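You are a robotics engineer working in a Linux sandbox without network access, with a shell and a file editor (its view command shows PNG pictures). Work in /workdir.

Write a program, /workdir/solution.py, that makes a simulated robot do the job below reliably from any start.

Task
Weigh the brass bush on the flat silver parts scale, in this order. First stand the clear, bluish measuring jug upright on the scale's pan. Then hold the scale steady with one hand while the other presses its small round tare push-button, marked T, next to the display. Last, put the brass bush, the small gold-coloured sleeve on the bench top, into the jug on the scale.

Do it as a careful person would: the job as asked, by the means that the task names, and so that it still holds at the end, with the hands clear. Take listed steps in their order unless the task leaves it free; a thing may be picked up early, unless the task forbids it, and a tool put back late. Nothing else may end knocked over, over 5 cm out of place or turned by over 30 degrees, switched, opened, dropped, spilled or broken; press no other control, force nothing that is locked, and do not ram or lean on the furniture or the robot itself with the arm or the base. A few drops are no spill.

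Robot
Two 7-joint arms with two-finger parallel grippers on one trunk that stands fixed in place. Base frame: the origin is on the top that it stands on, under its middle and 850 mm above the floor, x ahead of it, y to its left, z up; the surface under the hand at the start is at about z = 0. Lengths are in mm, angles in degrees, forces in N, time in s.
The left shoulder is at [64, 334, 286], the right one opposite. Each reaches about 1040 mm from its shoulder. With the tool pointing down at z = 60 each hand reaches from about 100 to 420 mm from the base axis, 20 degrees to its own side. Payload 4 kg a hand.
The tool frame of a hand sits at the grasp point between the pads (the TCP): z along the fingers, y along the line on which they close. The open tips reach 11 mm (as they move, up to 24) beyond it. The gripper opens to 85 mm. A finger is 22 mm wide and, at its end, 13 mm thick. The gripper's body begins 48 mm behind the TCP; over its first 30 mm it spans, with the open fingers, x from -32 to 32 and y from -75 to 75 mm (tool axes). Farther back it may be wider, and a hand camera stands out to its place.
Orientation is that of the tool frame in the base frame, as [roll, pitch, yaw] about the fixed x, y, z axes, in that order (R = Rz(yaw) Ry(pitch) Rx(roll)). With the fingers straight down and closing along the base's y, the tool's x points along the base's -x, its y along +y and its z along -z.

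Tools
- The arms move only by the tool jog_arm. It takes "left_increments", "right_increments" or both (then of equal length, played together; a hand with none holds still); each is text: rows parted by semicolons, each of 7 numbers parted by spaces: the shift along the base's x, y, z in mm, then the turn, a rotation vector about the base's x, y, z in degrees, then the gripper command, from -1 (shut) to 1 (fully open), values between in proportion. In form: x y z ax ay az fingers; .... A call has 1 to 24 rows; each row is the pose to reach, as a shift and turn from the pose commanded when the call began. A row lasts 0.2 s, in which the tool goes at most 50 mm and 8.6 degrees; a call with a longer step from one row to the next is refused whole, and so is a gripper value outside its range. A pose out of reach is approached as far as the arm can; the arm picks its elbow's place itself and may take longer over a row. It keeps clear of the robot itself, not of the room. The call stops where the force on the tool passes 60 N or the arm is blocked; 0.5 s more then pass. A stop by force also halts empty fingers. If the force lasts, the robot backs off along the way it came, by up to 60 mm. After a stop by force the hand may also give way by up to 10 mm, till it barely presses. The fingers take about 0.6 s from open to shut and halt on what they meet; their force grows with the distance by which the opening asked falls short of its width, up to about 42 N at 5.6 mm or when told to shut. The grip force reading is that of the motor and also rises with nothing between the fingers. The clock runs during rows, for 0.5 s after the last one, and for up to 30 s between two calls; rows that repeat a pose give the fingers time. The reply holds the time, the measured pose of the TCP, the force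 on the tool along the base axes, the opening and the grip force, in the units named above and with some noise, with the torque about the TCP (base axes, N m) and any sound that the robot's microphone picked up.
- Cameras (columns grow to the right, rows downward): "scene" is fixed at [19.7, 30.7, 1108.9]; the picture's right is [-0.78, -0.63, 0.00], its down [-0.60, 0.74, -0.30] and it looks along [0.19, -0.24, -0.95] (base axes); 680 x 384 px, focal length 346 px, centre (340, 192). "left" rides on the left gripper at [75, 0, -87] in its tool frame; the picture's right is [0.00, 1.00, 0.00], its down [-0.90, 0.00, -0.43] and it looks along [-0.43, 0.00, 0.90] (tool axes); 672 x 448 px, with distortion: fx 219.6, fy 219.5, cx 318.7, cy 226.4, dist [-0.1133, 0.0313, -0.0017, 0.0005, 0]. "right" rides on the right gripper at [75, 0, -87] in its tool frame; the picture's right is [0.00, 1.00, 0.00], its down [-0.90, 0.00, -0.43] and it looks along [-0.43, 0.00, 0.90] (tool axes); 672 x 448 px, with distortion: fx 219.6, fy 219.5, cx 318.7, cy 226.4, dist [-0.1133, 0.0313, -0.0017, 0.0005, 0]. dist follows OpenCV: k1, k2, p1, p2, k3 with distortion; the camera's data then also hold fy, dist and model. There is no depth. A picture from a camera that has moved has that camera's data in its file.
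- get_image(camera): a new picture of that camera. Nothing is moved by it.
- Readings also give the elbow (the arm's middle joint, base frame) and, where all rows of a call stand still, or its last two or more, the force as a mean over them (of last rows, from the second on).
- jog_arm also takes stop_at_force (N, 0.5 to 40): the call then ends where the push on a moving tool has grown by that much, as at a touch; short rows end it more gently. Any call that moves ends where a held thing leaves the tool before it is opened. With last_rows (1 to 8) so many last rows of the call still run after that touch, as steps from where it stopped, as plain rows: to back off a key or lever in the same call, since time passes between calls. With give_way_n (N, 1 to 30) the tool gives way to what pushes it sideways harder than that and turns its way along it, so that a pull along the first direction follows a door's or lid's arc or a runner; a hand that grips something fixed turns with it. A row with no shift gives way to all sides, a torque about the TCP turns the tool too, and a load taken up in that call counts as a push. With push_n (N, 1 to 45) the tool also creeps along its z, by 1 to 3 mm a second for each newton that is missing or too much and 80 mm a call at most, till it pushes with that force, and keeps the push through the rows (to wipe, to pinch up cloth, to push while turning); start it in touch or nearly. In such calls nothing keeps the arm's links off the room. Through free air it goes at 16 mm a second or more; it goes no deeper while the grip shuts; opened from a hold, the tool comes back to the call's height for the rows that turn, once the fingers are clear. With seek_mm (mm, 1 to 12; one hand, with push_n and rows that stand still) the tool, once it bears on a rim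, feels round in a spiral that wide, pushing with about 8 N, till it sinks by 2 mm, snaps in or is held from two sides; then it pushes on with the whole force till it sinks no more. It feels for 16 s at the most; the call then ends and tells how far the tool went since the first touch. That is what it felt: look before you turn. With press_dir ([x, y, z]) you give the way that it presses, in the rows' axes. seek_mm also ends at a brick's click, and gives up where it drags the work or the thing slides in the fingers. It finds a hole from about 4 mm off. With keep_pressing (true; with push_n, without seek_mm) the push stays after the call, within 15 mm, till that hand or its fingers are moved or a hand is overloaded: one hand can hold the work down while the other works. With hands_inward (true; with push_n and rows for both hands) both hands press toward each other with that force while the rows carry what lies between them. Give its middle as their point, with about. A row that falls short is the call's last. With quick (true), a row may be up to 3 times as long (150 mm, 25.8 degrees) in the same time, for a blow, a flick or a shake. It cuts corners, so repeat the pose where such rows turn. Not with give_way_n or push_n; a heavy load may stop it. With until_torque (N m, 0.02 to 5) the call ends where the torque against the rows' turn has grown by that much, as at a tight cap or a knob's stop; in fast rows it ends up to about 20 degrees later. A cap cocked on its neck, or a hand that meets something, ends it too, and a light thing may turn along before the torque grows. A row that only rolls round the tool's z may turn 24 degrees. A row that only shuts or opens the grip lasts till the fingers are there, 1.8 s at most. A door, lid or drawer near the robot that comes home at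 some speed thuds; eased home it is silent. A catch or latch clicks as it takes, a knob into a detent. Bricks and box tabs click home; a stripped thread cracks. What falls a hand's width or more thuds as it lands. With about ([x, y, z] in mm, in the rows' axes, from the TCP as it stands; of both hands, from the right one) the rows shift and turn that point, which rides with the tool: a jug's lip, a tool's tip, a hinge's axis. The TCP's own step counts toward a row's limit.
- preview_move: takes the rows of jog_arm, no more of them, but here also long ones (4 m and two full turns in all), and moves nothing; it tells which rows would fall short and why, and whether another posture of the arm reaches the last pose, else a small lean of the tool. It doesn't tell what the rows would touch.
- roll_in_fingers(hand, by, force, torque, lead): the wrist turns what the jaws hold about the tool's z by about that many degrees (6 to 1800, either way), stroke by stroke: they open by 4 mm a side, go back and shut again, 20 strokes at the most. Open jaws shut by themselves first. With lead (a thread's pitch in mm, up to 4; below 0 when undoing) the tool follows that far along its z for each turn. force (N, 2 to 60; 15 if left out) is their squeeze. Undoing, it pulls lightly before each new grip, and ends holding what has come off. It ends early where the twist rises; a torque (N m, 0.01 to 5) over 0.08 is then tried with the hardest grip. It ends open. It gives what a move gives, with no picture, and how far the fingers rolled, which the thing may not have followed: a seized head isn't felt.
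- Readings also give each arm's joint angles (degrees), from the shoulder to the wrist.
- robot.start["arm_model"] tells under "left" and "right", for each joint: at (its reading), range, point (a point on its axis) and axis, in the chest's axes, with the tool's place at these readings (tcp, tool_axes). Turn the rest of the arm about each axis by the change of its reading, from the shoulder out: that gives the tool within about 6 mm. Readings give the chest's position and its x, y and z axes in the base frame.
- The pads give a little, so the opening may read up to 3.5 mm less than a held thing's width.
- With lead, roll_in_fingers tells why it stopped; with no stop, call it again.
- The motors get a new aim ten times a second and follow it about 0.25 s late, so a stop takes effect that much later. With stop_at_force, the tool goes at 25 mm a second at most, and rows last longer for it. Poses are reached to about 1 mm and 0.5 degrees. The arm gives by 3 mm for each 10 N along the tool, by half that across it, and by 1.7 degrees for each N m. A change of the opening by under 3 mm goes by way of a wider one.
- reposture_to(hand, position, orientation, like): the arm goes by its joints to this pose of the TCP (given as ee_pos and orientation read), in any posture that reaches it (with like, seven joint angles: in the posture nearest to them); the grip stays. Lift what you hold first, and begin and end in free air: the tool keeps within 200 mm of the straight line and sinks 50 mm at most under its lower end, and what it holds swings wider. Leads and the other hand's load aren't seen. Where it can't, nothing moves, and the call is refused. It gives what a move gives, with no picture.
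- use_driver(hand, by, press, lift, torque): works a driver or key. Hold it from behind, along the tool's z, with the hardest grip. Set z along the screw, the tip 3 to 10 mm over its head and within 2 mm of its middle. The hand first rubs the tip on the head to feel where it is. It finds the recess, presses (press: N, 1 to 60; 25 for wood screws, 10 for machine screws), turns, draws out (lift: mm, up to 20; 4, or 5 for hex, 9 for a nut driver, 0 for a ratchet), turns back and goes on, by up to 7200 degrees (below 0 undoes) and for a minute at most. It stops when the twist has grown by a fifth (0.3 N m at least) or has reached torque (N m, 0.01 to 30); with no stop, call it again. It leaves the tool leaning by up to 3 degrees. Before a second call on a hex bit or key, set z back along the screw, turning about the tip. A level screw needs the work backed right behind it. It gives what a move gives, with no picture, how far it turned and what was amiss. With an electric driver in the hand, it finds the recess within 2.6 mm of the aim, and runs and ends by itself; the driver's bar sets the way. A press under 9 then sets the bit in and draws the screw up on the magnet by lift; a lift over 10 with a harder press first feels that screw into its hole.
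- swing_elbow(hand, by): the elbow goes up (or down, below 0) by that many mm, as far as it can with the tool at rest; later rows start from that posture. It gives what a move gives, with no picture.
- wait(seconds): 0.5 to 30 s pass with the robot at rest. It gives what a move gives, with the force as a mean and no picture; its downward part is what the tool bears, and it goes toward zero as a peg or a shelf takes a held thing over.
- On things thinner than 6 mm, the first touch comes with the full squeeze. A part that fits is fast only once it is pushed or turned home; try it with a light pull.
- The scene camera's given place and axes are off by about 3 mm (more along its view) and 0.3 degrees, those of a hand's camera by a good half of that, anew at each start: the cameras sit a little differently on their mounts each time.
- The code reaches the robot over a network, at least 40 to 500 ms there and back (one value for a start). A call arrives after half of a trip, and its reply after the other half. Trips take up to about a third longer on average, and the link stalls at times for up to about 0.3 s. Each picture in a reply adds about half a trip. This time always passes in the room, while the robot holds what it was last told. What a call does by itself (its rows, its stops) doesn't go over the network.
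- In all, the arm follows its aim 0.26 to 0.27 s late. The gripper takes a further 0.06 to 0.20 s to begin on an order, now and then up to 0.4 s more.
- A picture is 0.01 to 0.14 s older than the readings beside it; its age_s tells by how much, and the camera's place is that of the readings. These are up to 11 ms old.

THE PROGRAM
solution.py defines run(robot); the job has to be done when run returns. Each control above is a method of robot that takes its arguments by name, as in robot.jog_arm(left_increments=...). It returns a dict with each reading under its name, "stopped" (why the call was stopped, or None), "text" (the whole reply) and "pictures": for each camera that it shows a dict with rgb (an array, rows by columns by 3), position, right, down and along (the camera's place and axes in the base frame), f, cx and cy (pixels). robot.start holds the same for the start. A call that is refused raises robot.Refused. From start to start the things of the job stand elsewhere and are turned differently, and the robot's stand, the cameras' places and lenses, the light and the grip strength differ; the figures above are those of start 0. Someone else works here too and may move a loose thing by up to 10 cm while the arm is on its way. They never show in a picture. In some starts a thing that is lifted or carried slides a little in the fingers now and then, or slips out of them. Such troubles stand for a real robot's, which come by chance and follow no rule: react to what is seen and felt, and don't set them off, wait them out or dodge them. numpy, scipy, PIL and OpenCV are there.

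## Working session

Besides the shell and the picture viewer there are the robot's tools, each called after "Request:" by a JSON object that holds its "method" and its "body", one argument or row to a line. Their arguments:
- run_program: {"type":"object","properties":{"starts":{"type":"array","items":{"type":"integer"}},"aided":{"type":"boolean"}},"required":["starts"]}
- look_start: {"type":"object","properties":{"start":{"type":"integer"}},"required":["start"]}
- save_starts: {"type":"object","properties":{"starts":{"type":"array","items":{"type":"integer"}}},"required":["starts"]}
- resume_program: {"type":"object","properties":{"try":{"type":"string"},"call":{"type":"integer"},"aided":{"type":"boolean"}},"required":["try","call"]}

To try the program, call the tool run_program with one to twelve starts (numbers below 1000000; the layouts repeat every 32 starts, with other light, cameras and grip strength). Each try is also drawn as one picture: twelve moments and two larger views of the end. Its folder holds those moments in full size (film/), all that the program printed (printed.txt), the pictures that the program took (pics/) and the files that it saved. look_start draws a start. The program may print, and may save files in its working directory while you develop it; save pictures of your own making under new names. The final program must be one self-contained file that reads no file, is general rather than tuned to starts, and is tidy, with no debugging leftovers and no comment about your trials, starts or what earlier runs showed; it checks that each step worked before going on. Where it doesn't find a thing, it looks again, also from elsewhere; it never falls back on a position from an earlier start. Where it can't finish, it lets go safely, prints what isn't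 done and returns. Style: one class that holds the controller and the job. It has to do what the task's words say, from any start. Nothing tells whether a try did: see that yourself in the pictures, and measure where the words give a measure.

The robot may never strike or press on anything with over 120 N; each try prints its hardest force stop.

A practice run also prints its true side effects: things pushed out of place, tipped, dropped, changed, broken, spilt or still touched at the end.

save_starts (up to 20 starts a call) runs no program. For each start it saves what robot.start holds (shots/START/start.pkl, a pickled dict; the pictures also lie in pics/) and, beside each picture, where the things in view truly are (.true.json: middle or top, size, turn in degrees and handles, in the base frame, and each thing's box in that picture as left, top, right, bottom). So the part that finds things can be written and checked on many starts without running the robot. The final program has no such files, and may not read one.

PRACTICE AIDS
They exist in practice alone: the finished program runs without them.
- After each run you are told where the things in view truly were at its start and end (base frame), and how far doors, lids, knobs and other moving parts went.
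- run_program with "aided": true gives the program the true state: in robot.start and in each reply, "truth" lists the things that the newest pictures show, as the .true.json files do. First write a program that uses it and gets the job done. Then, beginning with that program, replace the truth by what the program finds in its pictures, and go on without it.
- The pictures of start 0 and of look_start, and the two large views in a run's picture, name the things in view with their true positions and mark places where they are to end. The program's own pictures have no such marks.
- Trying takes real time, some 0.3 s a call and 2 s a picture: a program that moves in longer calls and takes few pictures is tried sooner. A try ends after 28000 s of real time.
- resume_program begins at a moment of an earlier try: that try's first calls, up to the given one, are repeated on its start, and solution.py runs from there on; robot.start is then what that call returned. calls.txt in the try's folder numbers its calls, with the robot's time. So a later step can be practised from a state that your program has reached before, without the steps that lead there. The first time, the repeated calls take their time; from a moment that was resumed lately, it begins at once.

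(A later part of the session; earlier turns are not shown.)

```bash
            return self.clearance(hand, arm_balls(hand, joints, tool), partner)

        def free(corners):
            path, ends = joint_path(corners), np.array([corners[0], corners[-1]])
            return (joint_room(path[1:-1]).min(initial=9) > min(2, joint_room(ends).min() - 0.1)
                    and lowest(path).min() > min(CLUTTER_TOP, lowest(ends).min() - 6)
                    and gap(path).min() > min(22, gap(ends).min() - 3))

        def lifted(joints):
            height = CLUTTER_TOP + 15 - lowest(joints)
            if height < 15:
                return joints
            asides = [[0, 0, 0]] + [reach * heading(angle) for reach in (40, 90, 150)
                                    for angle in range(0, 360, 45)]
            poses = np.tile(raised(pose_from(*tool_frame(hand, joints)), height), (len(asides), 1))
            poses[:, :3] += asides
            options = nudge_arm(hand, poses, np.tile(joints, (len(asides), 1)))
            cost = (self.posture_cost(hand, options, tool, partner)
                    + 0.15 * np.linalg.norm(asides, axis=-1))
            for k in np.argsort(cost)[:np.isfinite(cost).sum()]:
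                if free([joints, options[k]]):
                    return options[k]
            raise RuntimeError(f"the {hand} arm has no way up")

        track = tool_frame(hand, joint_path([start, goal]))[0]
        near = apart(track, track[-1]).max() < 110 and np.abs(goal - start).max() < 60
        if (near or lowest(np.array([start, goal])).min() > CLUTTER_TOP) and free([start, goal]):
            return [goal]
        first, last = lifted(start), lifted(goal)
        spread = np.array([35, 25, 30, 25, 20, 25, 10.0]) * self.random.uniform(0.2, 1.5, (800, 1))
        vias = (first + last) / 2 + spread * self.random.normal(size=spread.shape)
        vias = vias[(joint_room(vias) > 8) & (lowest(vias) > CLUTTER_TOP) & (gap(vias) > 35)]
        length = np.linalg.norm(vias - first, axis=-1) + np.linalg.norm(vias - last, axis=-1)
        detours = itertools.chain([[]], ([via] for via in vias[np.argsort(length)]),
                                  (list(pair) for pair in zip(vias[:-1], vias[1:])))
        for detour in detours:
            if free([first, *detour, last]):
                corners = [start, first, *detour, last, goal]
                return [b for a, b in zip(corners[:-1], corners[1:]) if b is not a]
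        self.failed_postures[hand].append(goal)
        raise RuntimeError(f"the {hand} arm has no free way")

    def level_route(self, hand, goal):
        """Cost and postures of the best way to carry a load to goal without lifting it higher."""
        start = self.joints(hand)
        ends = pose_from(*tool_frame(hand, np.array([start, goal])))
        count = int(max(apart(*ends) / 130, np.abs(goal - start)[:6].max() / 35)) + 2
        guide = np.linspace(start, goal, count + 1)
        yaws = np.unwrap(pose_from(*tool_frame(hand, joint_path([start, goal])))[:, 3], period=360)
        ends[:, 3] = yaws[[0, -1]]
        bow = np.outer(np.sin(np.linspace(0, np.pi, count + 1)),
                       heading(bearing(ends[1] - ends[0]) + 90))
        best = np.inf, None
        for bulge in (0, -50, 50, -110, 110, -180, 180, -260, 260):
            poses = np.linspace(*ends, count + 1)
            poses[:, :3] += bulge * bow
            corners = nudge_arm(hand, poses, guide)
            if np.isnan(corners).any() or np.abs(np.diff(corners[:, :6], axis=0)).max() > 50:
                continue
            cost = self.posture_cost(hand, joint_path(corners), self.tool(hand),
                                     self.arm(self.other(hand)))
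            cost = (cost.max() + cost.mean()) / 2 + 0.05 * abs(bulge)
            if cost < best[0]:
                best = cost, corners[1:]
        return best

    def carry(self, hand, poses, hover, extra_cost, touching=None):
        """Carry the load to above the best of these poses; returns that pose's index."""
        cost, joints = self.rate_poses(hand, poses, hover, self.tool(hand),
                                       self.arm(self.other(hand)), touching, self.joints(hand))
        cost += extra_cost
        choices = np.argsort(cost)[:min(4, np.isfinite(cost).sum())]
        if not len(choices):
            raise RuntimeError(f"the {hand} hand cannot reach the scale with its load")
        routes = {k: self.level_route(hand, joints[k, 0]) for k in choices}
        best = min(choices, key=lambda k: cost[k] + routes[k][0])
        if np.isfinite(routes[best][0]):
            self.follow(hand, routes[best][1])
        else:
            self.travel(hand, joints[best, 0])
        return best

    # ------------------------------------------------------------ picking up and letting go
    def pick_up(self, name, plan, opening, hover, widths):
        """Grip a thing; plan gives a hand, its posture above the thing and the grasp's pose."""
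        for _ in range(4):
            hand, above, grasp_pose = plan()
            self.park(self.other(hand))
            self.set_opening(hand, opening)
            self.travel(hand, above)
            planned = grasp_pose(self.places[name])
            self.find(name, hand)
            pose = grasp_pose(self.places[name])
            if apart(pose, planned) < 20 and abs(wrap(pose[3] - planned[3])) < 15:
                break
        else:
            raise RuntimeError(f"the {name} does not stay in one place")
        self.shift(hand, raised(pose, hover - 20), stop_at_force=5)
        if self.shift(hand, pose, speed=25, stop_at_force=5):
            raise RuntimeError(f"the fingers met something on the way down to the {name}")
        self.set_opening(hand, 0.0)
        if not widths[0] < self.width(hand) < widths[1]:
            self.set_opening(hand, opening)
            raise RuntimeError(f"the fingers missed the {name}")
        place, here = self.places.pop(name), self.pose(hand)
        balls = JUG_BALLS if name == "jug" else np.array([[0, 0, BUSH_HEIGHT / 2, 25.0]])
        held = placed(placed(balls, place[:3] - here[:3], turn(2, place[3])),
                      np.zeros(3), pose_axes(here).T)
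        self.load[hand] = {"name": name, "balls": held, "width": self.width(hand), "from": here}
        return hand, grasp_pose

    def check_load(self, hand):
        load = self.load[hand]
        if load is not None and self.width(hand) < 0.4 * load["width"]:
            self.load[hand] = None
            raise RuntimeError(f"the {load['name']} slipped out of the {hand} hand")

    def let_go(self, hand, opening):
        self.set_opening(hand, opening)
        self.load[hand] = None

    def recover(self):
        """Set down whatever is held and lift both hands off the work."""
        for hand in HANDS:
            load = self.load[hand]
            if load is not None:
                floor = self.pose(hand)
                floor[2] = load["from"][2] - SCALE_TOP - 5
                self.shift(hand, floor, speed=25, stop_at_force=3)
                self.let_go(hand, self.width(hand) + 20)
            height = JUG_HEIGHT + SCALE_TOP + 45 - self.pose(hand)[2]
            if height > 0:
                self.jog(hand, np.linspace(0, [0, 0, min(height, 70), 0, 0, 0], 5)[1:])

    # ------------------------------------------------------------ step 1: the jug
    def jug_targets(self):
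        """Places for the jug on the pan, and a cost for a handle that points at the display."""
        scale, turns = self.places["scale"], np.arange(-180.0, 180.0, 30.0)
        places = np.c_[np.tile(on_thing(scale, PAN), (len(turns), 1)), scale[3] + 90 + turns]
        return places, 20 * (turns / 180) ** 2

    def plan_pinch(self):
        grasps = combinations((-120, -90, -60, 60, 90, 120), (1, -1), (0, -14, 14, -28, 28))
        targets, target_cost = self.jug_targets()
        tool, options = hand_balls(self.PINCH_OPENING), []
        for hand in HANDS:
            partner = self.parked_partner(hand)
            cost, joints = self.rate_poses(hand, pinch_pose(self.places["jug"], grasps),
                                           self.JUG_HOVER, tool, partner, "jug", self.joints(hand))
            cost += 0.3 * np.abs(grasps[2])
            options += [(cost[k], hand, joints[k, 0], grasps[:, k])
                        for k in np.nonzero(np.isfinite(cost))[0]]
        best = np.inf, None
        for cost, hand, above, grasp in sorted(options, key=lambda option: option[0]):
            if cost > best[0]:
                break
            onward, _ = self.rate_poses(hand, pinch_pose(targets, grasp), self.JUG_CARRY - SCALE_TOP,
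                                        tool, self.parked_partner(hand), "jug", above)
            if cost + (onward + target_cost).min() < best[0]:
                best = cost + (onward + target_cost).min(), (hand, above, grasp)
        if best[1] is None:
            raise RuntimeError("no hand can take the jug to the scale")
        hand, above, grasp = best[1]
        return hand, above, lambda place: pinch_pose(place, grasp)

    def jug_is_on_pan(self):
        return apart(self.places["jug"], on_thing(self.places["scale"], PAN)) < 18

    def stand_jug_on_scale(self):
        self.find("scale")
        self.find("jug")
        if self.jug_is_on_pan():
            return
        hand, grasp_pose = self.pick_up("jug", self.plan_pinch, self.PINCH_OPENING,
                                        self.JUG_HOVER, (1.8, 12.0))
        self.rise(hand, self.JUG_CARRY - self.load[hand]["from"][2] + JUG_HEIGHT - 6, speed=70)
        self.check_load(hand)
        for _ in range(4):
            targets, cost = self.jug_targets()
            choice = self.carry(hand, grasp_pose(targets), self.JUG_CARRY - SCALE_TOP, cost)
            self.find("scale", hand)
            target = np.append(on_thing(self.places["scale"], PAN), targets[choice, 3])
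            if apart(target, targets[choice]) < 20:
                break
        else:
            raise RuntimeError("the scale does not stay in one place")
        pose = grasp_pose(target)
        self.shift(hand, raised(pose, self.JUG_CARRY - SCALE_TOP - 4))
        touched = self.shift(hand, raised(pose, -8), speed=12, stop_at_force=3)
        self.check_load(hand)
        if not touched:
            raise RuntimeError("the jug did not meet the pan")
        self.let_go(hand, 36.0)
        self.places["jug"] = target
        self.shift(hand, raised(pose, self.JUG_HOVER), speed=70)
        self.find("jug", hand)
        if not self.jug_is_on_pan():
            raise RuntimeError("the jug does not stand in the middle of the pan")

    # ------------------------------------------------------------ step 2: the tare
    def plan_tare(self):
        """For the holding and the pressing hand: which one, its posture, its spot, yaw and lean."""
        yaws, leans = combinations(range(0, 360, 20), (-30, -18, 12, 22, 32, 44, 56, 66))
        tool, options = hand_balls(0.0), {}
        for hand, (role, spots) in itertools.product(HANDS, {"hold": HOLD_SPOTS,
                                                            "press": BUTTON[None]}.items()):
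            spot, way = combinations(range(len(spots)), range(len(yaws))).astype(int)
            poses = touch_pose(on_thing(self.places["scale"], spots[spot]), yaws[way], leans[way])
            cost, joints = self.rate_poses(hand, poses, self.TOUCH_HOVER, tool, None,
                                           start=self.joints(hand))
            cost += 0.2 * np.abs(leans[way]) + 12 * (leans[way] < 0) + 6 * (spot > 0)
            options[hand, role] = [
                (cost[k], arm_balls(hand, joints[k, 1], tool),
                 (hand, joints[k, 0], spots[spot[k]], yaws[way[k]], leans[way[k]]))
                for k in np.argsort(cost)[:np.isfinite(cost).sum()]]
        best = np.inf, None
        for holder in HANDS:
            holds = options[holder, "hold"]
            if not holds:
                continue
            hold_cost, hold_balls = (np.array([hold[k] for hold in holds]) for k in (0, 1))
            for press_cost, press_balls, press in options[self.other(holder), "press"]:
                gap = gaps(hold_balls, press_balls).min(-1)
                cost = np.where(gap > 10, press_cost + hold_cost + 60 * shortfall(gap, 55), np.inf)
                if cost.min() < best[0]:
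                    best = cost.min(), (holds[cost.argmin()][2], press)
        if best[1] is None:
            raise RuntimeError("the two hands cannot reach the scale together")
        return best[1]

    def hold_scale(self, hand, pose):
        self.shift(hand, raised(pose, 12), stop_at_force=4)
        if not self.shift(hand, raised(pose, -8), speed=8, stop_at_force=3):
            raise RuntimeError("the holding hand did not meet the scale")
        self.jog(hand, np.zeros((6, 6)), push_n=self.HOLD_FORCE, press_dir=[0, 0, -1],
                 keep_pressing=True)
        self.check_hold(hand, pose)

    def check_hold(self, hand, pose):
        if (self.state[f"{hand}_contact_force"][2] < self.HOLD_FORCE / 2
                or abs(self.pose(hand)[2] - pose[2]) > 8):
            raise RuntimeError("the scale is not held")

    def press_button(self, hand, pose):
        """Press till the button clicks, trying close beside the aim if it does not."""
        for aside in [np.zeros(3), *(6 * heading(pose[3] + np.array([0, 180, 90, 270])))]:
            aim = pose + np.append(aside, np.zeros(3))
            self.shift(hand, raised(aim, 7), speed=60, stop_at_force=4)
            self.shift(hand, raised(aim, -8), speed=5, stop_at_force=6)
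            clicked = "click" in self.state.get("heard", "")
            self.rise(hand, 10, speed=10)
            if clicked:
                return
        raise RuntimeError("the tare button did not click")

    def tare(self):
        for _ in range(4):
            touches = self.plan_tare()
            planned = self.places["scale"]
            self.bring_hands({hand: joints for hand, joints, *_ in touches})
            holder, presser = touches[0][0], touches[1][0]
            self.find("scale", presser, holder)
            if (apart(self.places["scale"], planned) < 15
                    and abs(wrap(self.places["scale"][3] - planned[3])) < 8):
                break
            self.find("jug", presser, holder)
        else:
            raise RuntimeError("the scale does not stay in one place")
        hold, press = (touch_pose(on_thing(self.places["scale"], spot), yaw, lean)
                       for _, _, spot, yaw, lean in touches)
        self.hold_scale(holder, hold)
        self.press_button(presser, press)
        self.wait(2.0)  # The scale takes its zero a moment after the button is let go.
        self.check_hold(holder, hold)
        self.rise(holder, 6, speed=6)
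        self.shift(holder, raised(hold, self.TOUCH_HOVER))
        self.shift(presser, raised(press, self.TOUCH_HOVER))
        self.check_display(presser, holder)

    def bring_hands(self, goals):
        """Take both arms to their postures, in an order in which neither blocks the other."""
        tool = hand_balls(0.0)
        for hand in HANDS:
            self.set_opening(hand, 0.0)

        def room(hand):
            return gaps(arm_balls(hand, goals[hand], tool), self.arm(self.other(hand))).min()

        first = max(HANDS, key=room)
        if room(first) < 30:
            self.park(self.other(first))
        for hand in (first, self.other(first)):
            self.travel(hand, goals[hand])

    # ------------------------------------------------------------ step 3: the bush
    def bush_pose(self, place, yaw, lean):
        return make_pose(place[:3] + self.BUSH_GRIP_HEIGHT * UP, yaw, 0.0, lean)

    def drop_poses(self):
        """Tool poses as deep in the jug as the fingers can still open, and their cost."""
        yaws, leans = combinations(range(0, 360, 30), (0, -10, 10, -20, 20))
        depth = self.BUSH_DEPTH - 0.4 * np.abs(leans)
        mouth = self.places["jug"][:3] + JUG_HEIGHT * UP
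        return raised(make_pose(mouth, yaws, 0.0, leans), -depth), 0.8 * np.abs(leans)

    def plan_bush_grip(self):
        yaws, leans = combinations(range(0, 360, 15), (0, -12, 12, -24, 24, -36, 36))
        drops, drop_cost = self.drop_poses()
        tool, best = hand_balls(self.BUSH_OPENING), (np.inf, None)
        for hand in HANDS:
            partner = self.parked_partner(hand)
            cost, joints = self.rate_poses(hand, self.bush_pose(self.places["bush"], yaws, leans),
                                           self.BUSH_HOVER, tool, partner, "bush", self.joints(hand))
            onward, _ = self.rate_poses(hand, drops, self.BUSH_HOVER, hand_balls(2 * BUSH_SLEEVE),
                                        partner, "jug")
            cost += 0.4 * np.abs(leans) + (onward + drop_cost).min()
            if cost.min() < best[0]:
                k = cost.argmin()
                best = cost[k], (hand, joints[k, 0], yaws[k], leans[k])
        if best[1] is None:
            raise RuntimeError("no hand can take the bush to the jug")
        hand, above, yaw, lean = best[1]
        return hand, above, lambda place: self.bush_pose(place, yaw, lean)

    def put_bush_in_jug(self):
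        self.find("bush")
        hand, _ = self.pick_up("bush", self.plan_bush_grip, self.BUSH_OPENING, self.BUSH_HOVER,
                               (22.0, 46.0))
        hover = self.BUSH_DEPTH + self.BUSH_GRIP_HEIGHT + 28
        poses, _ = self.drop_poses()
        self.rise(hand, poses[0, 2] + hover - self.pose(hand)[2])
        self.check_load(hand)
        for _ in range(4):
            poses, cost = self.drop_poses()
            choice = self.carry(hand, poses, hover, cost, "jug")
            self.find("jug", hand)
            pose = self.drop_poses()[0][choice]
            if apart(pose, poses[choice]) < 20:
                break
        else:
            raise RuntimeError("the jug does not stay in one place")
        self.shift(hand, raised(pose, hover - 8))
        self.shift(hand, raised(pose, 25), speed=60)
        if self.shift(hand, pose, speed=20, stop_at_force=2.5):
            self.rise(hand, 8)
        self.check_load(hand)
        self.let_go(hand, self.width(hand) + 8)
        self.set_opening(hand, 10.0)
        self.shift(hand, raised(pose, hover), speed=80)
        self.check_bush_in_jug(hand)

    # ------------------------------------------------------------ the whole job
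    def attempt(self, step):
        """Try a step till it has worked; tells whether it did."""
        for count in range(self.ATTEMPTS):
            try:
                if count:
                    self.recover()
                step()
                return True
            except (RuntimeError, self.robot.Refused) as trouble:
                print(f"Setback: {trouble}.")
        return False

    def clear_hands(self):
        for hand in sorted(HANDS, key=lambda hand: -self.pose(hand)[2]):
            self.park(hand)

    def run(self):
        steps = [("standing the jug on the scale", self.stand_jug_on_scale),
                 ("taring the scale", self.tare),
                 ("putting the bush into the jug", self.put_bush_in_jug)]
        self.survey()
        while steps and self.attempt(steps[0][1]):
            steps.pop(0)
        if steps:
            self.attempt(self.recover)
        if not self.attempt(self.clear_hands):
            steps.append(("clearing the hands", self.clear_hands))
        print("Not done: " + ", ".join(name for name, _ in steps) + "." if steps else "Done.")


def run(robot):
    BushWeigher(robot).run()
E
cat > dev/logwrap.py <<'E'


class LogRobot:
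    """Dev only: logs every call, keeps the truth."""
    def __init__(s,robot):
        s.r=robot; s.start=robot.start; s.Refused=robot.Refused; s.T={}; s.n=0; s.shots=[]; s.upd(robot.start,'start'); s.state=robot.start
    def upd(s,r,tag):
        t=r.get('truth'); s.seen=set()
        if t:
            for x in (t['things'] if isinstance(t,dict) else t):
                n=x['name']; s.seen.add(n)
                if n in('measuring jug','parts scale','brass bush') and n in s.T and (np.abs(np.subtract(x['centre'],s.T[n]['centre'])).max()>2 or x['tilt']!=s.T[n]['tilt']): print('      truth',n,x['centre'],x['yaw'],x['tilt'])
                s.T[n]=x
    def __getattr__(s,name):
        f=getattr(s.r,name)
        def call(**kw):
            import time
            s.n+=1; t0=time.process_time()
            try: r=f(**kw)
            except s.Refused as e:
                print(s.n,name,'REFUSED',str(e)[:300],kw); raise
            h=kw.get('hand') or ('left' if 'left_increments' in kw else 'right' if 'right_increments' in kw else None)
            extra={k:v for k,v in r.items() if not k.startswith(('left_','right_','chest','stopped')) and k not in('text','t','truth','pictures','taken') and 'allow a turn' not in k}
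            I=lambda v:'['+' '.join('%d'%round(a) for a in v)+']'
            if name=='get_image': print(s.n,'pic',kw['camera'])
            elif h:
                dq=' dq=%d'%np.abs(np.subtract(kw['like'],r[h+'_joint angles'])).max() if 'like' in kw else ''
                print(s.n,'t%.0f'%r['t'],name[:3],h[0],I(r[h+'_ee_pos']),'q',I(r[h+'_joint angles'])+dq,'F',I(r[h+'_contact_force']),'w',r[h+'_gripper_width'],('STOP '+r['stopped'][:90] if 'as much as was asked' not in r['stopped'] else 'touch') if r['stopped'] else '',extra or '')
            else: print(s.n,name,extra or '')
            if name!='get_image' and name!='preview_move': s.state=r
            s.upd(r,name)
            if name=='get_image':
                s.shots.append(dict(n=s.n,camera=kw['camera'],pic=r['pictures'][kw['camera']],state={k:v for k,v in s.state.items() if k.startswith(('left_','right_'))},truth={k:s.T[k] for k in ('measuring jug','jug','parts scale','brass bush') if k in s.T},seen=sorted(s.seen),tag=getattr(s,'tag',None) if 'tag' in s.__dict__ else None))
            return r
        return call
    def save(s):
        import pickle
        for x in s.shots:
            if 'rgb' in x['pic']: x['pic']=dict(x['pic']); x['pic']['png']=cv2.imencode('.png',x['pic'].pop('rgb'))[1]
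        pickle.dump(s.shots,open('shots.pkl','wb'))
E
cat > dev/stub.py <<'E'


class Aided(BushWeigher):
    def truth_place(s,name):
        T=s.robot.T
        if name=='scale': t=T['parts scale']; return np.array([*t['centre'][:2],0,t['yaw']],float)
        if name=='bush': t=T['brass bush']; return np.array([*t['centre'][:2],t['foot_top_z'][0],0],float)
        t=T['measuring jug']; return np.array([*(np.array(t['centre'])-14.5*heading(t['yaw']))[:2],t['foot_top_z'][0],t['yaw']],float)
    def survey(s):
        s.clutter_distance=np.full(GRID_SHAPE,300.)
        for n in ('scale','jug','bush'):
            try: s.places[n]=s.truth_place(n)
            except KeyError: pass
    def find(s,name,*hands):
        s.robot.tag=name
        for c in (*hands,'scene'): s.robot.get_image(camera=c)
        s.places[name]=s.truth_place(name)
    def check_display(s,*hands):
        s.robot.tag='display0'
        for c in hands: s.robot.get_image(camera=c)
    def check_bush_in_jug(s,hand):
        s.robot.tag='injug'
        for c in (hand,'scene'): s.robot.get_image(camera=c)

def run(robot):
    r=LogRobot(robot)
    try:
        Aided(r).run(); r.tag='end'
        for c in ('scene','left','right'): r.get_image(camera=c)
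    finally: r.save()
E
cat > dev/fake.py <<'E'
"""Offline kinematic stand-in for the robot, to test the planner."""
import sys,time,io,contextlib; sys.path.insert(0,'/workdir/dev')
from lib import *
import job as J
from scipy.spatial.transform import Rotation
class Refused(Exception): pass
class Fake:
    Refused=Refused
    def __init__(s,q,places):
        s.q={h:np.array(q[h],float) for h in J.HANDS}; s.w={h:85. for h in J.HANDS}; s.P={k:v.copy() for k,v in places.items()}; s.held={}; s.F={h:0 for h in J.HANDS}; s.t=0; s.log=[]; s.start=s.reply()
    def reply(s,stopped=None,**kw):
        r=dict(stopped=stopped,t=s.t,**kw)
        for h in J.HANDS:
            p,R=J.tool_frame(h,s.q[h]); r[h+'_ee_pos']=p; r[h+'_orientation']=Rotation.from_matrix(R).as_euler('xyz',degrees=True); r[h+'_joint angles']=s.q[h].copy(); r[h+'_gripper_width']=s.w[h]; r[h+'_contact_force']=[0,0,s.F[h]]
            if h in s.held:
                n,o,Ro=s.held[h]; s.P[n]=np.append(p+R@o,J.bearing((R@Ro)[:,0]))
        return r
    def wait(s,seconds): s.t+=seconds; return s.reply()
    def reposture_to(s,hand,position,orientation,like):
        s.t+=0.9+np.abs(s.q[hand]-like).max()/20; s.q[hand]=np.array(like); s.F[hand]=0; s.log.append((hand,s.q[hand])); return s.reply()
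    def jog_arm(s,**kw):
        h='left' if 'left_increments' in kw else 'right'
        rows=np.array([[float(v) for v in r.split()] for r in kw[h+'_increments'].split(';')]); s.t+=0.7+0.2*len(rows)
        assert np.linalg.norm(np.diff(np.vstack([np.zeros(7),rows])[:,:3],axis=0),axis=1).max()<=50 and len(rows)<=24
        p,R=J.tool_frame(h,s.q[h]); stopped=None; extra={}
        if 'push_n' in kw: s.F[h]=kw['push_n']
        elif np.abs(rows[:,:6]).max()>0: s.F[h]=0
        for r in rows:
            pose=J.pose_from(p+r[:3],Rotation.from_rotvec(r[3:6],degrees=True).as_matrix()@R)
            if 'stop_at_force' in kw:
                tip=J.hand_balls(0)[-5]; low=(pose[:3]+J.pose_axes(pose)@[-11*np.sign(pose[5]),0,24])[2]
                if h in s.held and s.held[h][0]=='jug' and pose[2]<139+(18 if J.apart(s.P['jug'],s.P['scale'])<80 else 0): stopped='touch'; break
                if s.w[h]<1 and low<18: stopped='touch'; extra={'heard':'click'}; break
            q=J.nudge_arm(h,pose,s.q[h])
            if not J.joint_room(q)>0: break
            s.q[h]=q
        s.reply()
        want=(rows[-1,6]+1)*42.5; p,R=J.tool_frame(h,s.q[h])
        if h in s.held:
            if want>s.w[h]:
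                n=s.held.pop(h)[0]; s.w[h]=want; s.P[n][2]=18 if J.apart(s.P[n],s.P['scale'])<80 else 0
        else:
            s.w[h]=want
            if want<1 and np.abs(rows[:,:6]).max()==0:
                for n,w,ok in (('jug',5,abs(J.apart(p,s.P['jug'])-57)<5 and abs(p[2]-s.P['jug'][2]-139)<8),('bush',29,J.apart(p,s.P['bush'])<5 and p[2]<60)):
                    if ok: s.w[h]=w; s.held[h]=(n,R.T@(s.P[n][:3]-p),R.T@J.turn(2,s.P[n][3]))
        s.log.append((h,s.q[h]))
        return s.reply(stopped,**extra)
class Off(J.BushWeigher):
    def survey(s):
        s.clutter_distance=np.full(J.GRID_SHAPE,300.); s.places={k:v.copy() for k,v in s.robot.P.items()}; s.notes=[]
    def find(s,name,*h,**k): s.places[name]=s.robot.P[name].copy()
    def check_display(s,*a): pass
    def check_bush_in_jug(s,*a): pass
    def check_result(s,*a): pass
    def note(s,tag,hand,touch=None):
        q=s.joints(hand); g=s.clearance(hand,s.arm(hand),s.arm(s.other(hand)),touch); s.notes.append(f"{tag}:{hand[0]} lean{s.pose(hand)[5]:.0f} room{J.joint_room(q):.0f} gap{g:.0f}")
    def let_go(s,hand,o):
        s.note('put',hand,'jug'); super().let_go(hand,o)
    def pick_up(s,name,*a,**k):
        r=super().pick_up(name,*a,**k); s.note(name,r[0],name); return r
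    def hold_scale(s,hand,pose): super().hold_scale(hand,pose); s.note('hold',hand)
    def press_button(s,hand,pose): super().press_button(hand,pose); s.note('press',hand)
def places_of(s):
    T=truth(s); a=T['parts scale']; b=T['brass bush']; j=T['measuring jug']
    return dict(scale=np.array([*a['centre'][:2],0,a['yaw']],float),bush=np.array([*b['centre'][:2],0,0],float),jug=np.array([*(np.array(j['centre'])-14.5*J.heading(j['yaw']))[:2],0,j['yaw']],float))
def trial(tag,q,P,quiet=False):
    r=Fake(q,P); t=time.process_time(); o=Off(r); out=io.StringIO()
    with contextlib.redirect_stdout(out): o.run()
    txt=out.getvalue().replace('\n',' ')
    if not quiet or txt!='Done. ': print(tag,f'cpu{time.process_time()-t:.0f} t{r.t:.0f} n{len(r.log)}',' | '.join(o.notes),txt[:400],flush=True)
    return r,txt
if __name__=='__main__':
    for s in (eval(sys.argv[1]) if len(sys.argv)>1 else range(32)):
        d=start(s); trial(s,{h:d[h+'_joint angles'] for h in J.HANDS},places_of(s))
E
cat > build.sh <<'E'
#!/bin/bash
cd /workdir; touch src/d_vision.py
cat src/a_head.py src/b_kin.py src/c_things.py src/d_vision.py src/e_job.py > dev/job.py
case $1 in
 aided) cat dev/job.py dev/logwrap.py dev/stub.py > solution.py;;
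 log) cat dev/job.py dev/logwrap.py dev/logrun.py > solution.py;;
 final) cp dev/job.py solution.py;;
esac
E
chmod +x build.sh; ./build.sh aided; export OMP_NUM_THREADS=1 OPENBLAS_NUM_THREADS=1; time python3 dev/fake.py
```

```text
0 cpu6 t143 n61 jug:r lean0 room25 gap134 | put:r lean-0 room26 gap79 | hold:r lean56 room19 gap29 | press:l lean44 room12 gap26 | bush:r lean0 room32 gap44 | put:r lean0 room18 gap21 Done. 
1 cpu6 t116 n57 jug:r lean-0 room30 gap119 | put:r lean-0 room29 gap123 | hold:r lean44 room18 gap40 | press:l lean44 room44 gap41 | bush:r lean-0 room26 gap64 | put:r lean-0 room22 gap21 Done. 
2 cpu10 t65 n34 jug:r lean-0 room16 gap96 | put:r lean0 room21 gap124 Setback: the left arm has no way up. Setback: the left arm has no way up. Setback: the left arm has no way up. Setback: the left arm has no way up. Setback: the left arm has no way up. Setback: the left arm has no way up. Not done: taring the scale, putting the bush into the jug. 
3 cpu7 t112 n57 jug:r lean-0 room29 gap24 | put:r lean0 room21 gap72 | hold:r lean44 room22 gap48 | press:l lean44 room25 gap32 | bush:l lean-0 room53 gap43 | put:l lean-0 room41 gap21 Done. 
4 cpu7 t116 n56 jug:l lean-0 room19 gap108 | put:l lean-0 room24 gap67 | hold:r lean44 room23 gap42 | press:l lean44 room19 gap42 | bush:l lean-12 room40 gap28 | put:l lean-0 room45 gap21 Done. 
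5 cpu7 t120 n59 jug:r lean0 room28 gap35 | put:r lean-0 room44 gap37 | hold:r lean44 room32 gap26 | press:l lean32 room24 gap17 | bush:r lean-12 room37 gap24 | put:r lean-0 room57 gap21 Done. 
6 cpu6 t124 n59 jug:l lean-0 room26 gap24 | put:l lean-0 room16 gap83 | hold:l lean56 room22 gap32 | press:r lean44 room28 gap35 | bush:l lean12 room14 gap64 | put:l lean-20 room17 gap24 Done. 
7 cpu6 t124 n58 jug:l lean-0 room56 gap79 | put:l lean-0 room28 gap84 | hold:r lean44 room26 gap26 | press:l lean-18 room51 gap35 | bush:r lean-0 room48 gap48 | put:r lean-0 room18 gap21 Done. 
8 cpu10 t130 n62 jug:r lean14 room22 gap123 | put:r lean14 room18 gap64 | hold:l lean44 room29 gap24 | press:r lean44 room12 gap42 | bush:l lean-0 room22 gap44 | put:l lean0 room46 gap21 Done. 
9 cpu7 t135 n57 jug:l lean-0 room43 gap34 | put:l lean0 room35 gap98 | hold:r lean56 room18 gap29 | press:l lean-18 room51 gap23 | bush:r lean-24 room57 gap18 | put:r lean-0 room16 gap21 Done. 
10 cpu7 t128 n61 jug:l lean-0 room57 gap114 | put:l lean0 room22 gap121 | hold:r lean56 room20 gap25 | press:l lean32 room28 gap22 | bush:r lean-24 room32 gap21 | put:r lean-0 room31 gap21 Done. 
11 cpu9 t101 n49 jug:r lean-0 room14 gap65 | put:r lean0 room27 gap62 | hold:r lean-18 room39 gap28 | press:l lean44 room15 gap36 Setback: the right arm has no way up. Setback: the right arm has no way up. Setback: the right arm has no way up. Setback: the right arm has no way up. Setback: the right arm has no way up. Setback: the right arm has no way up. Not done: putting the bush into the jug. 
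12 cpu6 t110 n52 jug:r lean-0 room41 gap80 | put:r lean-0 room61 gap91 | hold:l lean-18 room33 gap40 | press:r lean32 room59 gap24 | bush:l lean-0 room62 gap53 | put:l lean0 room30 gap21 Done. 
13 cpu9 t118 n60 jug:l lean-0 room52 gap57 | put:l lean-0 room33 gap81 | hold:r lean44 room26 gap26 | press:l lean56 room16 gap17 | bush:r lean-0 room58 gap39 | put:r lean-0 room46 gap21 Setback: the left arm has no way up. Setback: the left arm has no way up. Done. 
14 cpu6 t115 n58 jug:r lean-0 room52 gap53 | put:r lean-0 room17 gap49 | hold:r lean44 room21 gap47 | press:l lean44 room27 gap45 | bush:l lean-12 room23 gap64 | put:l lean0 room42 gap21 Done. 
15 cpu11 t66 n38 jug:r lean-0 room29 gap142 | put:r lean-0 room32 gap68 Setback: the left arm has no way up. Setback: the left arm has no way up. Setback: the left arm has no way up. Setback: the left arm has no way up. Setback: the left arm has no way up. Setback: the left arm has no way up. Not done: taring the scale, putting the bush into the jug. 
16 cpu7 t120 n61 jug:r lean0 room22 gap126 | put:r lean-0 room26 gap73 | hold:l lean44 room21 gap26 | press:r lean56 room15 gap30 | bush:r lean-12 room63 gap28 | put:r lean0 room21 gap21 Done. 
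17 cpu7 t107 n55 jug:l lean0 room13 gap70 | put:l lean-0 room52 gap93 | hold:r lean44 room16 gap45 | press:l lean44 room19 gap41 | bush:l lean-12 room26 gap35 | put:l lean-0 room36 gap21 Done. 
18 cpu9 t86 n41 jug:l lean0 room19 gap114 | put:l lean0 room41 gap41 | hold:r lean44 room25 gap47 | press:l lean44 room25 gap45 Setback: the left arm has no way up. Setback: the left arm has no way up. Setback: the left arm has no way up. Setback: the left arm has no way up. Setback: the left arm has no way up. Setback: the left arm has no way up. Not done: putting the bush into the jug. 
19 cpu13 t232 n112 jug:r lean0 room55 gap113 | put:r lean-0 room20 gap111 | hold:r lean44 room16 gap43 | press:l lean44 room42 gap42 | bush:l lean12 room26 gap55 | put:l lean12 room27 gap41 | bush:l lean12 room36 gap33 | put:l lean12 room36 gap25 | bush:l lean-12 room26 gap46 | put:l lean-12 room27 gap33 | bush:l lean-12 room25 gap46 | put:l lean-12 room26 gap33 | bush:l lean-12 room27 gap46 | put:l lean-12 room28 gap33 | bush:l lean24 room59 gap34 | put:l lean-0 room56 gap21 Setback: the left hand fell short of its aim. Setback: the left hand fell short of its aim. Setback: the left hand fell short of its aim. Setback: the left hand fell short of its aim. Setback: the left hand fell short of its aim. Done. 
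20 cpu12 t84 n40 jug:l lean14 room42 gap34 | put:l lean14 room23 gap141 Setback: the right arm has no way up. Setback: the right arm has no way up. Setback: the right arm has no way up. Setback: the right arm has no way up. Setback: the right arm has no way up. Setback: the right arm has no way up. Not done: taring the scale, putting the bush into the jug. 
21 cpu7 t127 n62 jug:r lean0 room15 gap85 | put:r lean0 room27 gap63 | hold:l lean44 room17 gap26 | press:r lean56 room17 gap30 | bush:r lean0 room51 gap44 | put:r lean0 room28 gap21 Done. 
22 cpu6 t113 n59 jug:r lean-0 room24 gap57 | put:r lean-0 room28 gap140 | hold:r lean44 room23 gap45 | press:l lean44 room45 gap29 | bush:r lean-0 room29 gap66 | put:r lean10 room20 gap24 Done. 
23 cpu6 t130 n60 jug:l lean-0 room46 gap14 | put:l lean0 room22 gap105 | hold:r lean56 room17 gap29 | press:l lean-18 room49 gap36 | bush:r lean-12 room43 gap27 | put:r lean0 room31 gap21 Done. 
24 cpu10 t126 n58 jug:r lean-0 room17 gap76 | put:r lean-0 room51 gap64 | hold:l lean44 room25 gap26 | press:r lean44 room12 gap28 | bush:r lean-12 room20 gap64 | put:r lean-12 room20 gap41 Setback: the right hand fell short of its aim. Setback: the right arm has no way up. Setback: the right arm has no way up. Setback: the right arm has no way up. Setback: the right arm has no way up. Setback: the right arm has no way up. Not done: putting the bush into the jug. 
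25 cpu6 t121 n59 jug:r lean-0 room33 gap73 | put:r lean-0 room26 gap98 | hold:r lean44 room15 gap46 | press:l lean44 room46 gap36 | bush:r lean24 room18 gap54 | put:r lean10 room18 gap24 Done. 
26 cpu6 t112 n59 jug:l lean-0 room18 gap108 | put:l lean-0 room49 gap110 | hold:r lean44 room19 gap45 | press:l lean44 room22 gap42 | bush:l lean-12 room29 gap39 | put:l lean0 room50 gap21 Done. 
27 cpu10 t135 n61 jug:l lean0 room28 gap141 | put:l lean0 room59 gap135 | hold:r lean44 room22 gap36 | press:l lean44 room14 gap41 | bush:l lean-24 room26 gap47 | put:l lean-24 room27 gap24 Setback: the left arm has no way up. Setback: the left arm has no way up. Setback: the left hand fell short of its aim. Setback: the left arm has no way up. Setback: the left arm has no way up. Setback: the left arm has no way up. Not done: putting the bush into the jug. 
28 cpu7 t122 n55 jug:r lean0 room57 gap90 | put:r lean-0 room40 gap64 | hold:r lean44 room33 gap23 | press:l lean44 room24 gap41 | bush:l lean-12 room47 gap48 | put:l lean-0 room28 gap21 Done. 
29 cpu6 t107 n55 jug:r lean-0 room50 gap164 | put:r lean0 room24 gap70 | hold:r lean44 room15 gap35 | press:l lean44 room35 gap45 | bush:l lean-0 room45 gap39 | put:l lean-0 room60 gap21 Done. 
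30 cpu11 t45 n23 jug:r lean-0 room17 gap78 | put:r lean-0 room20 gap121 Setback: the right arm has no way up. Setback: the right arm has no way up. Setback: the right arm has no way up. Setback: the right arm has no way up. Setback: the right arm has no way up. Setback: the right arm has no way up. Not done: taring the scale, putting the bush into the jug. 
31 cpu7 t134 n62 jug:r lean-0 room52 gap85 | put:r lean0 room22 gap56 | hold:r lean-18 room17 gap34 | press:l lean44 room31 gap43 | bush:r lean-24 room19 gap47 | put:r lean-10 room18 gap24 Done. 
real	4m25.419s
user	4m1.162s
sys	0m9.221s
```

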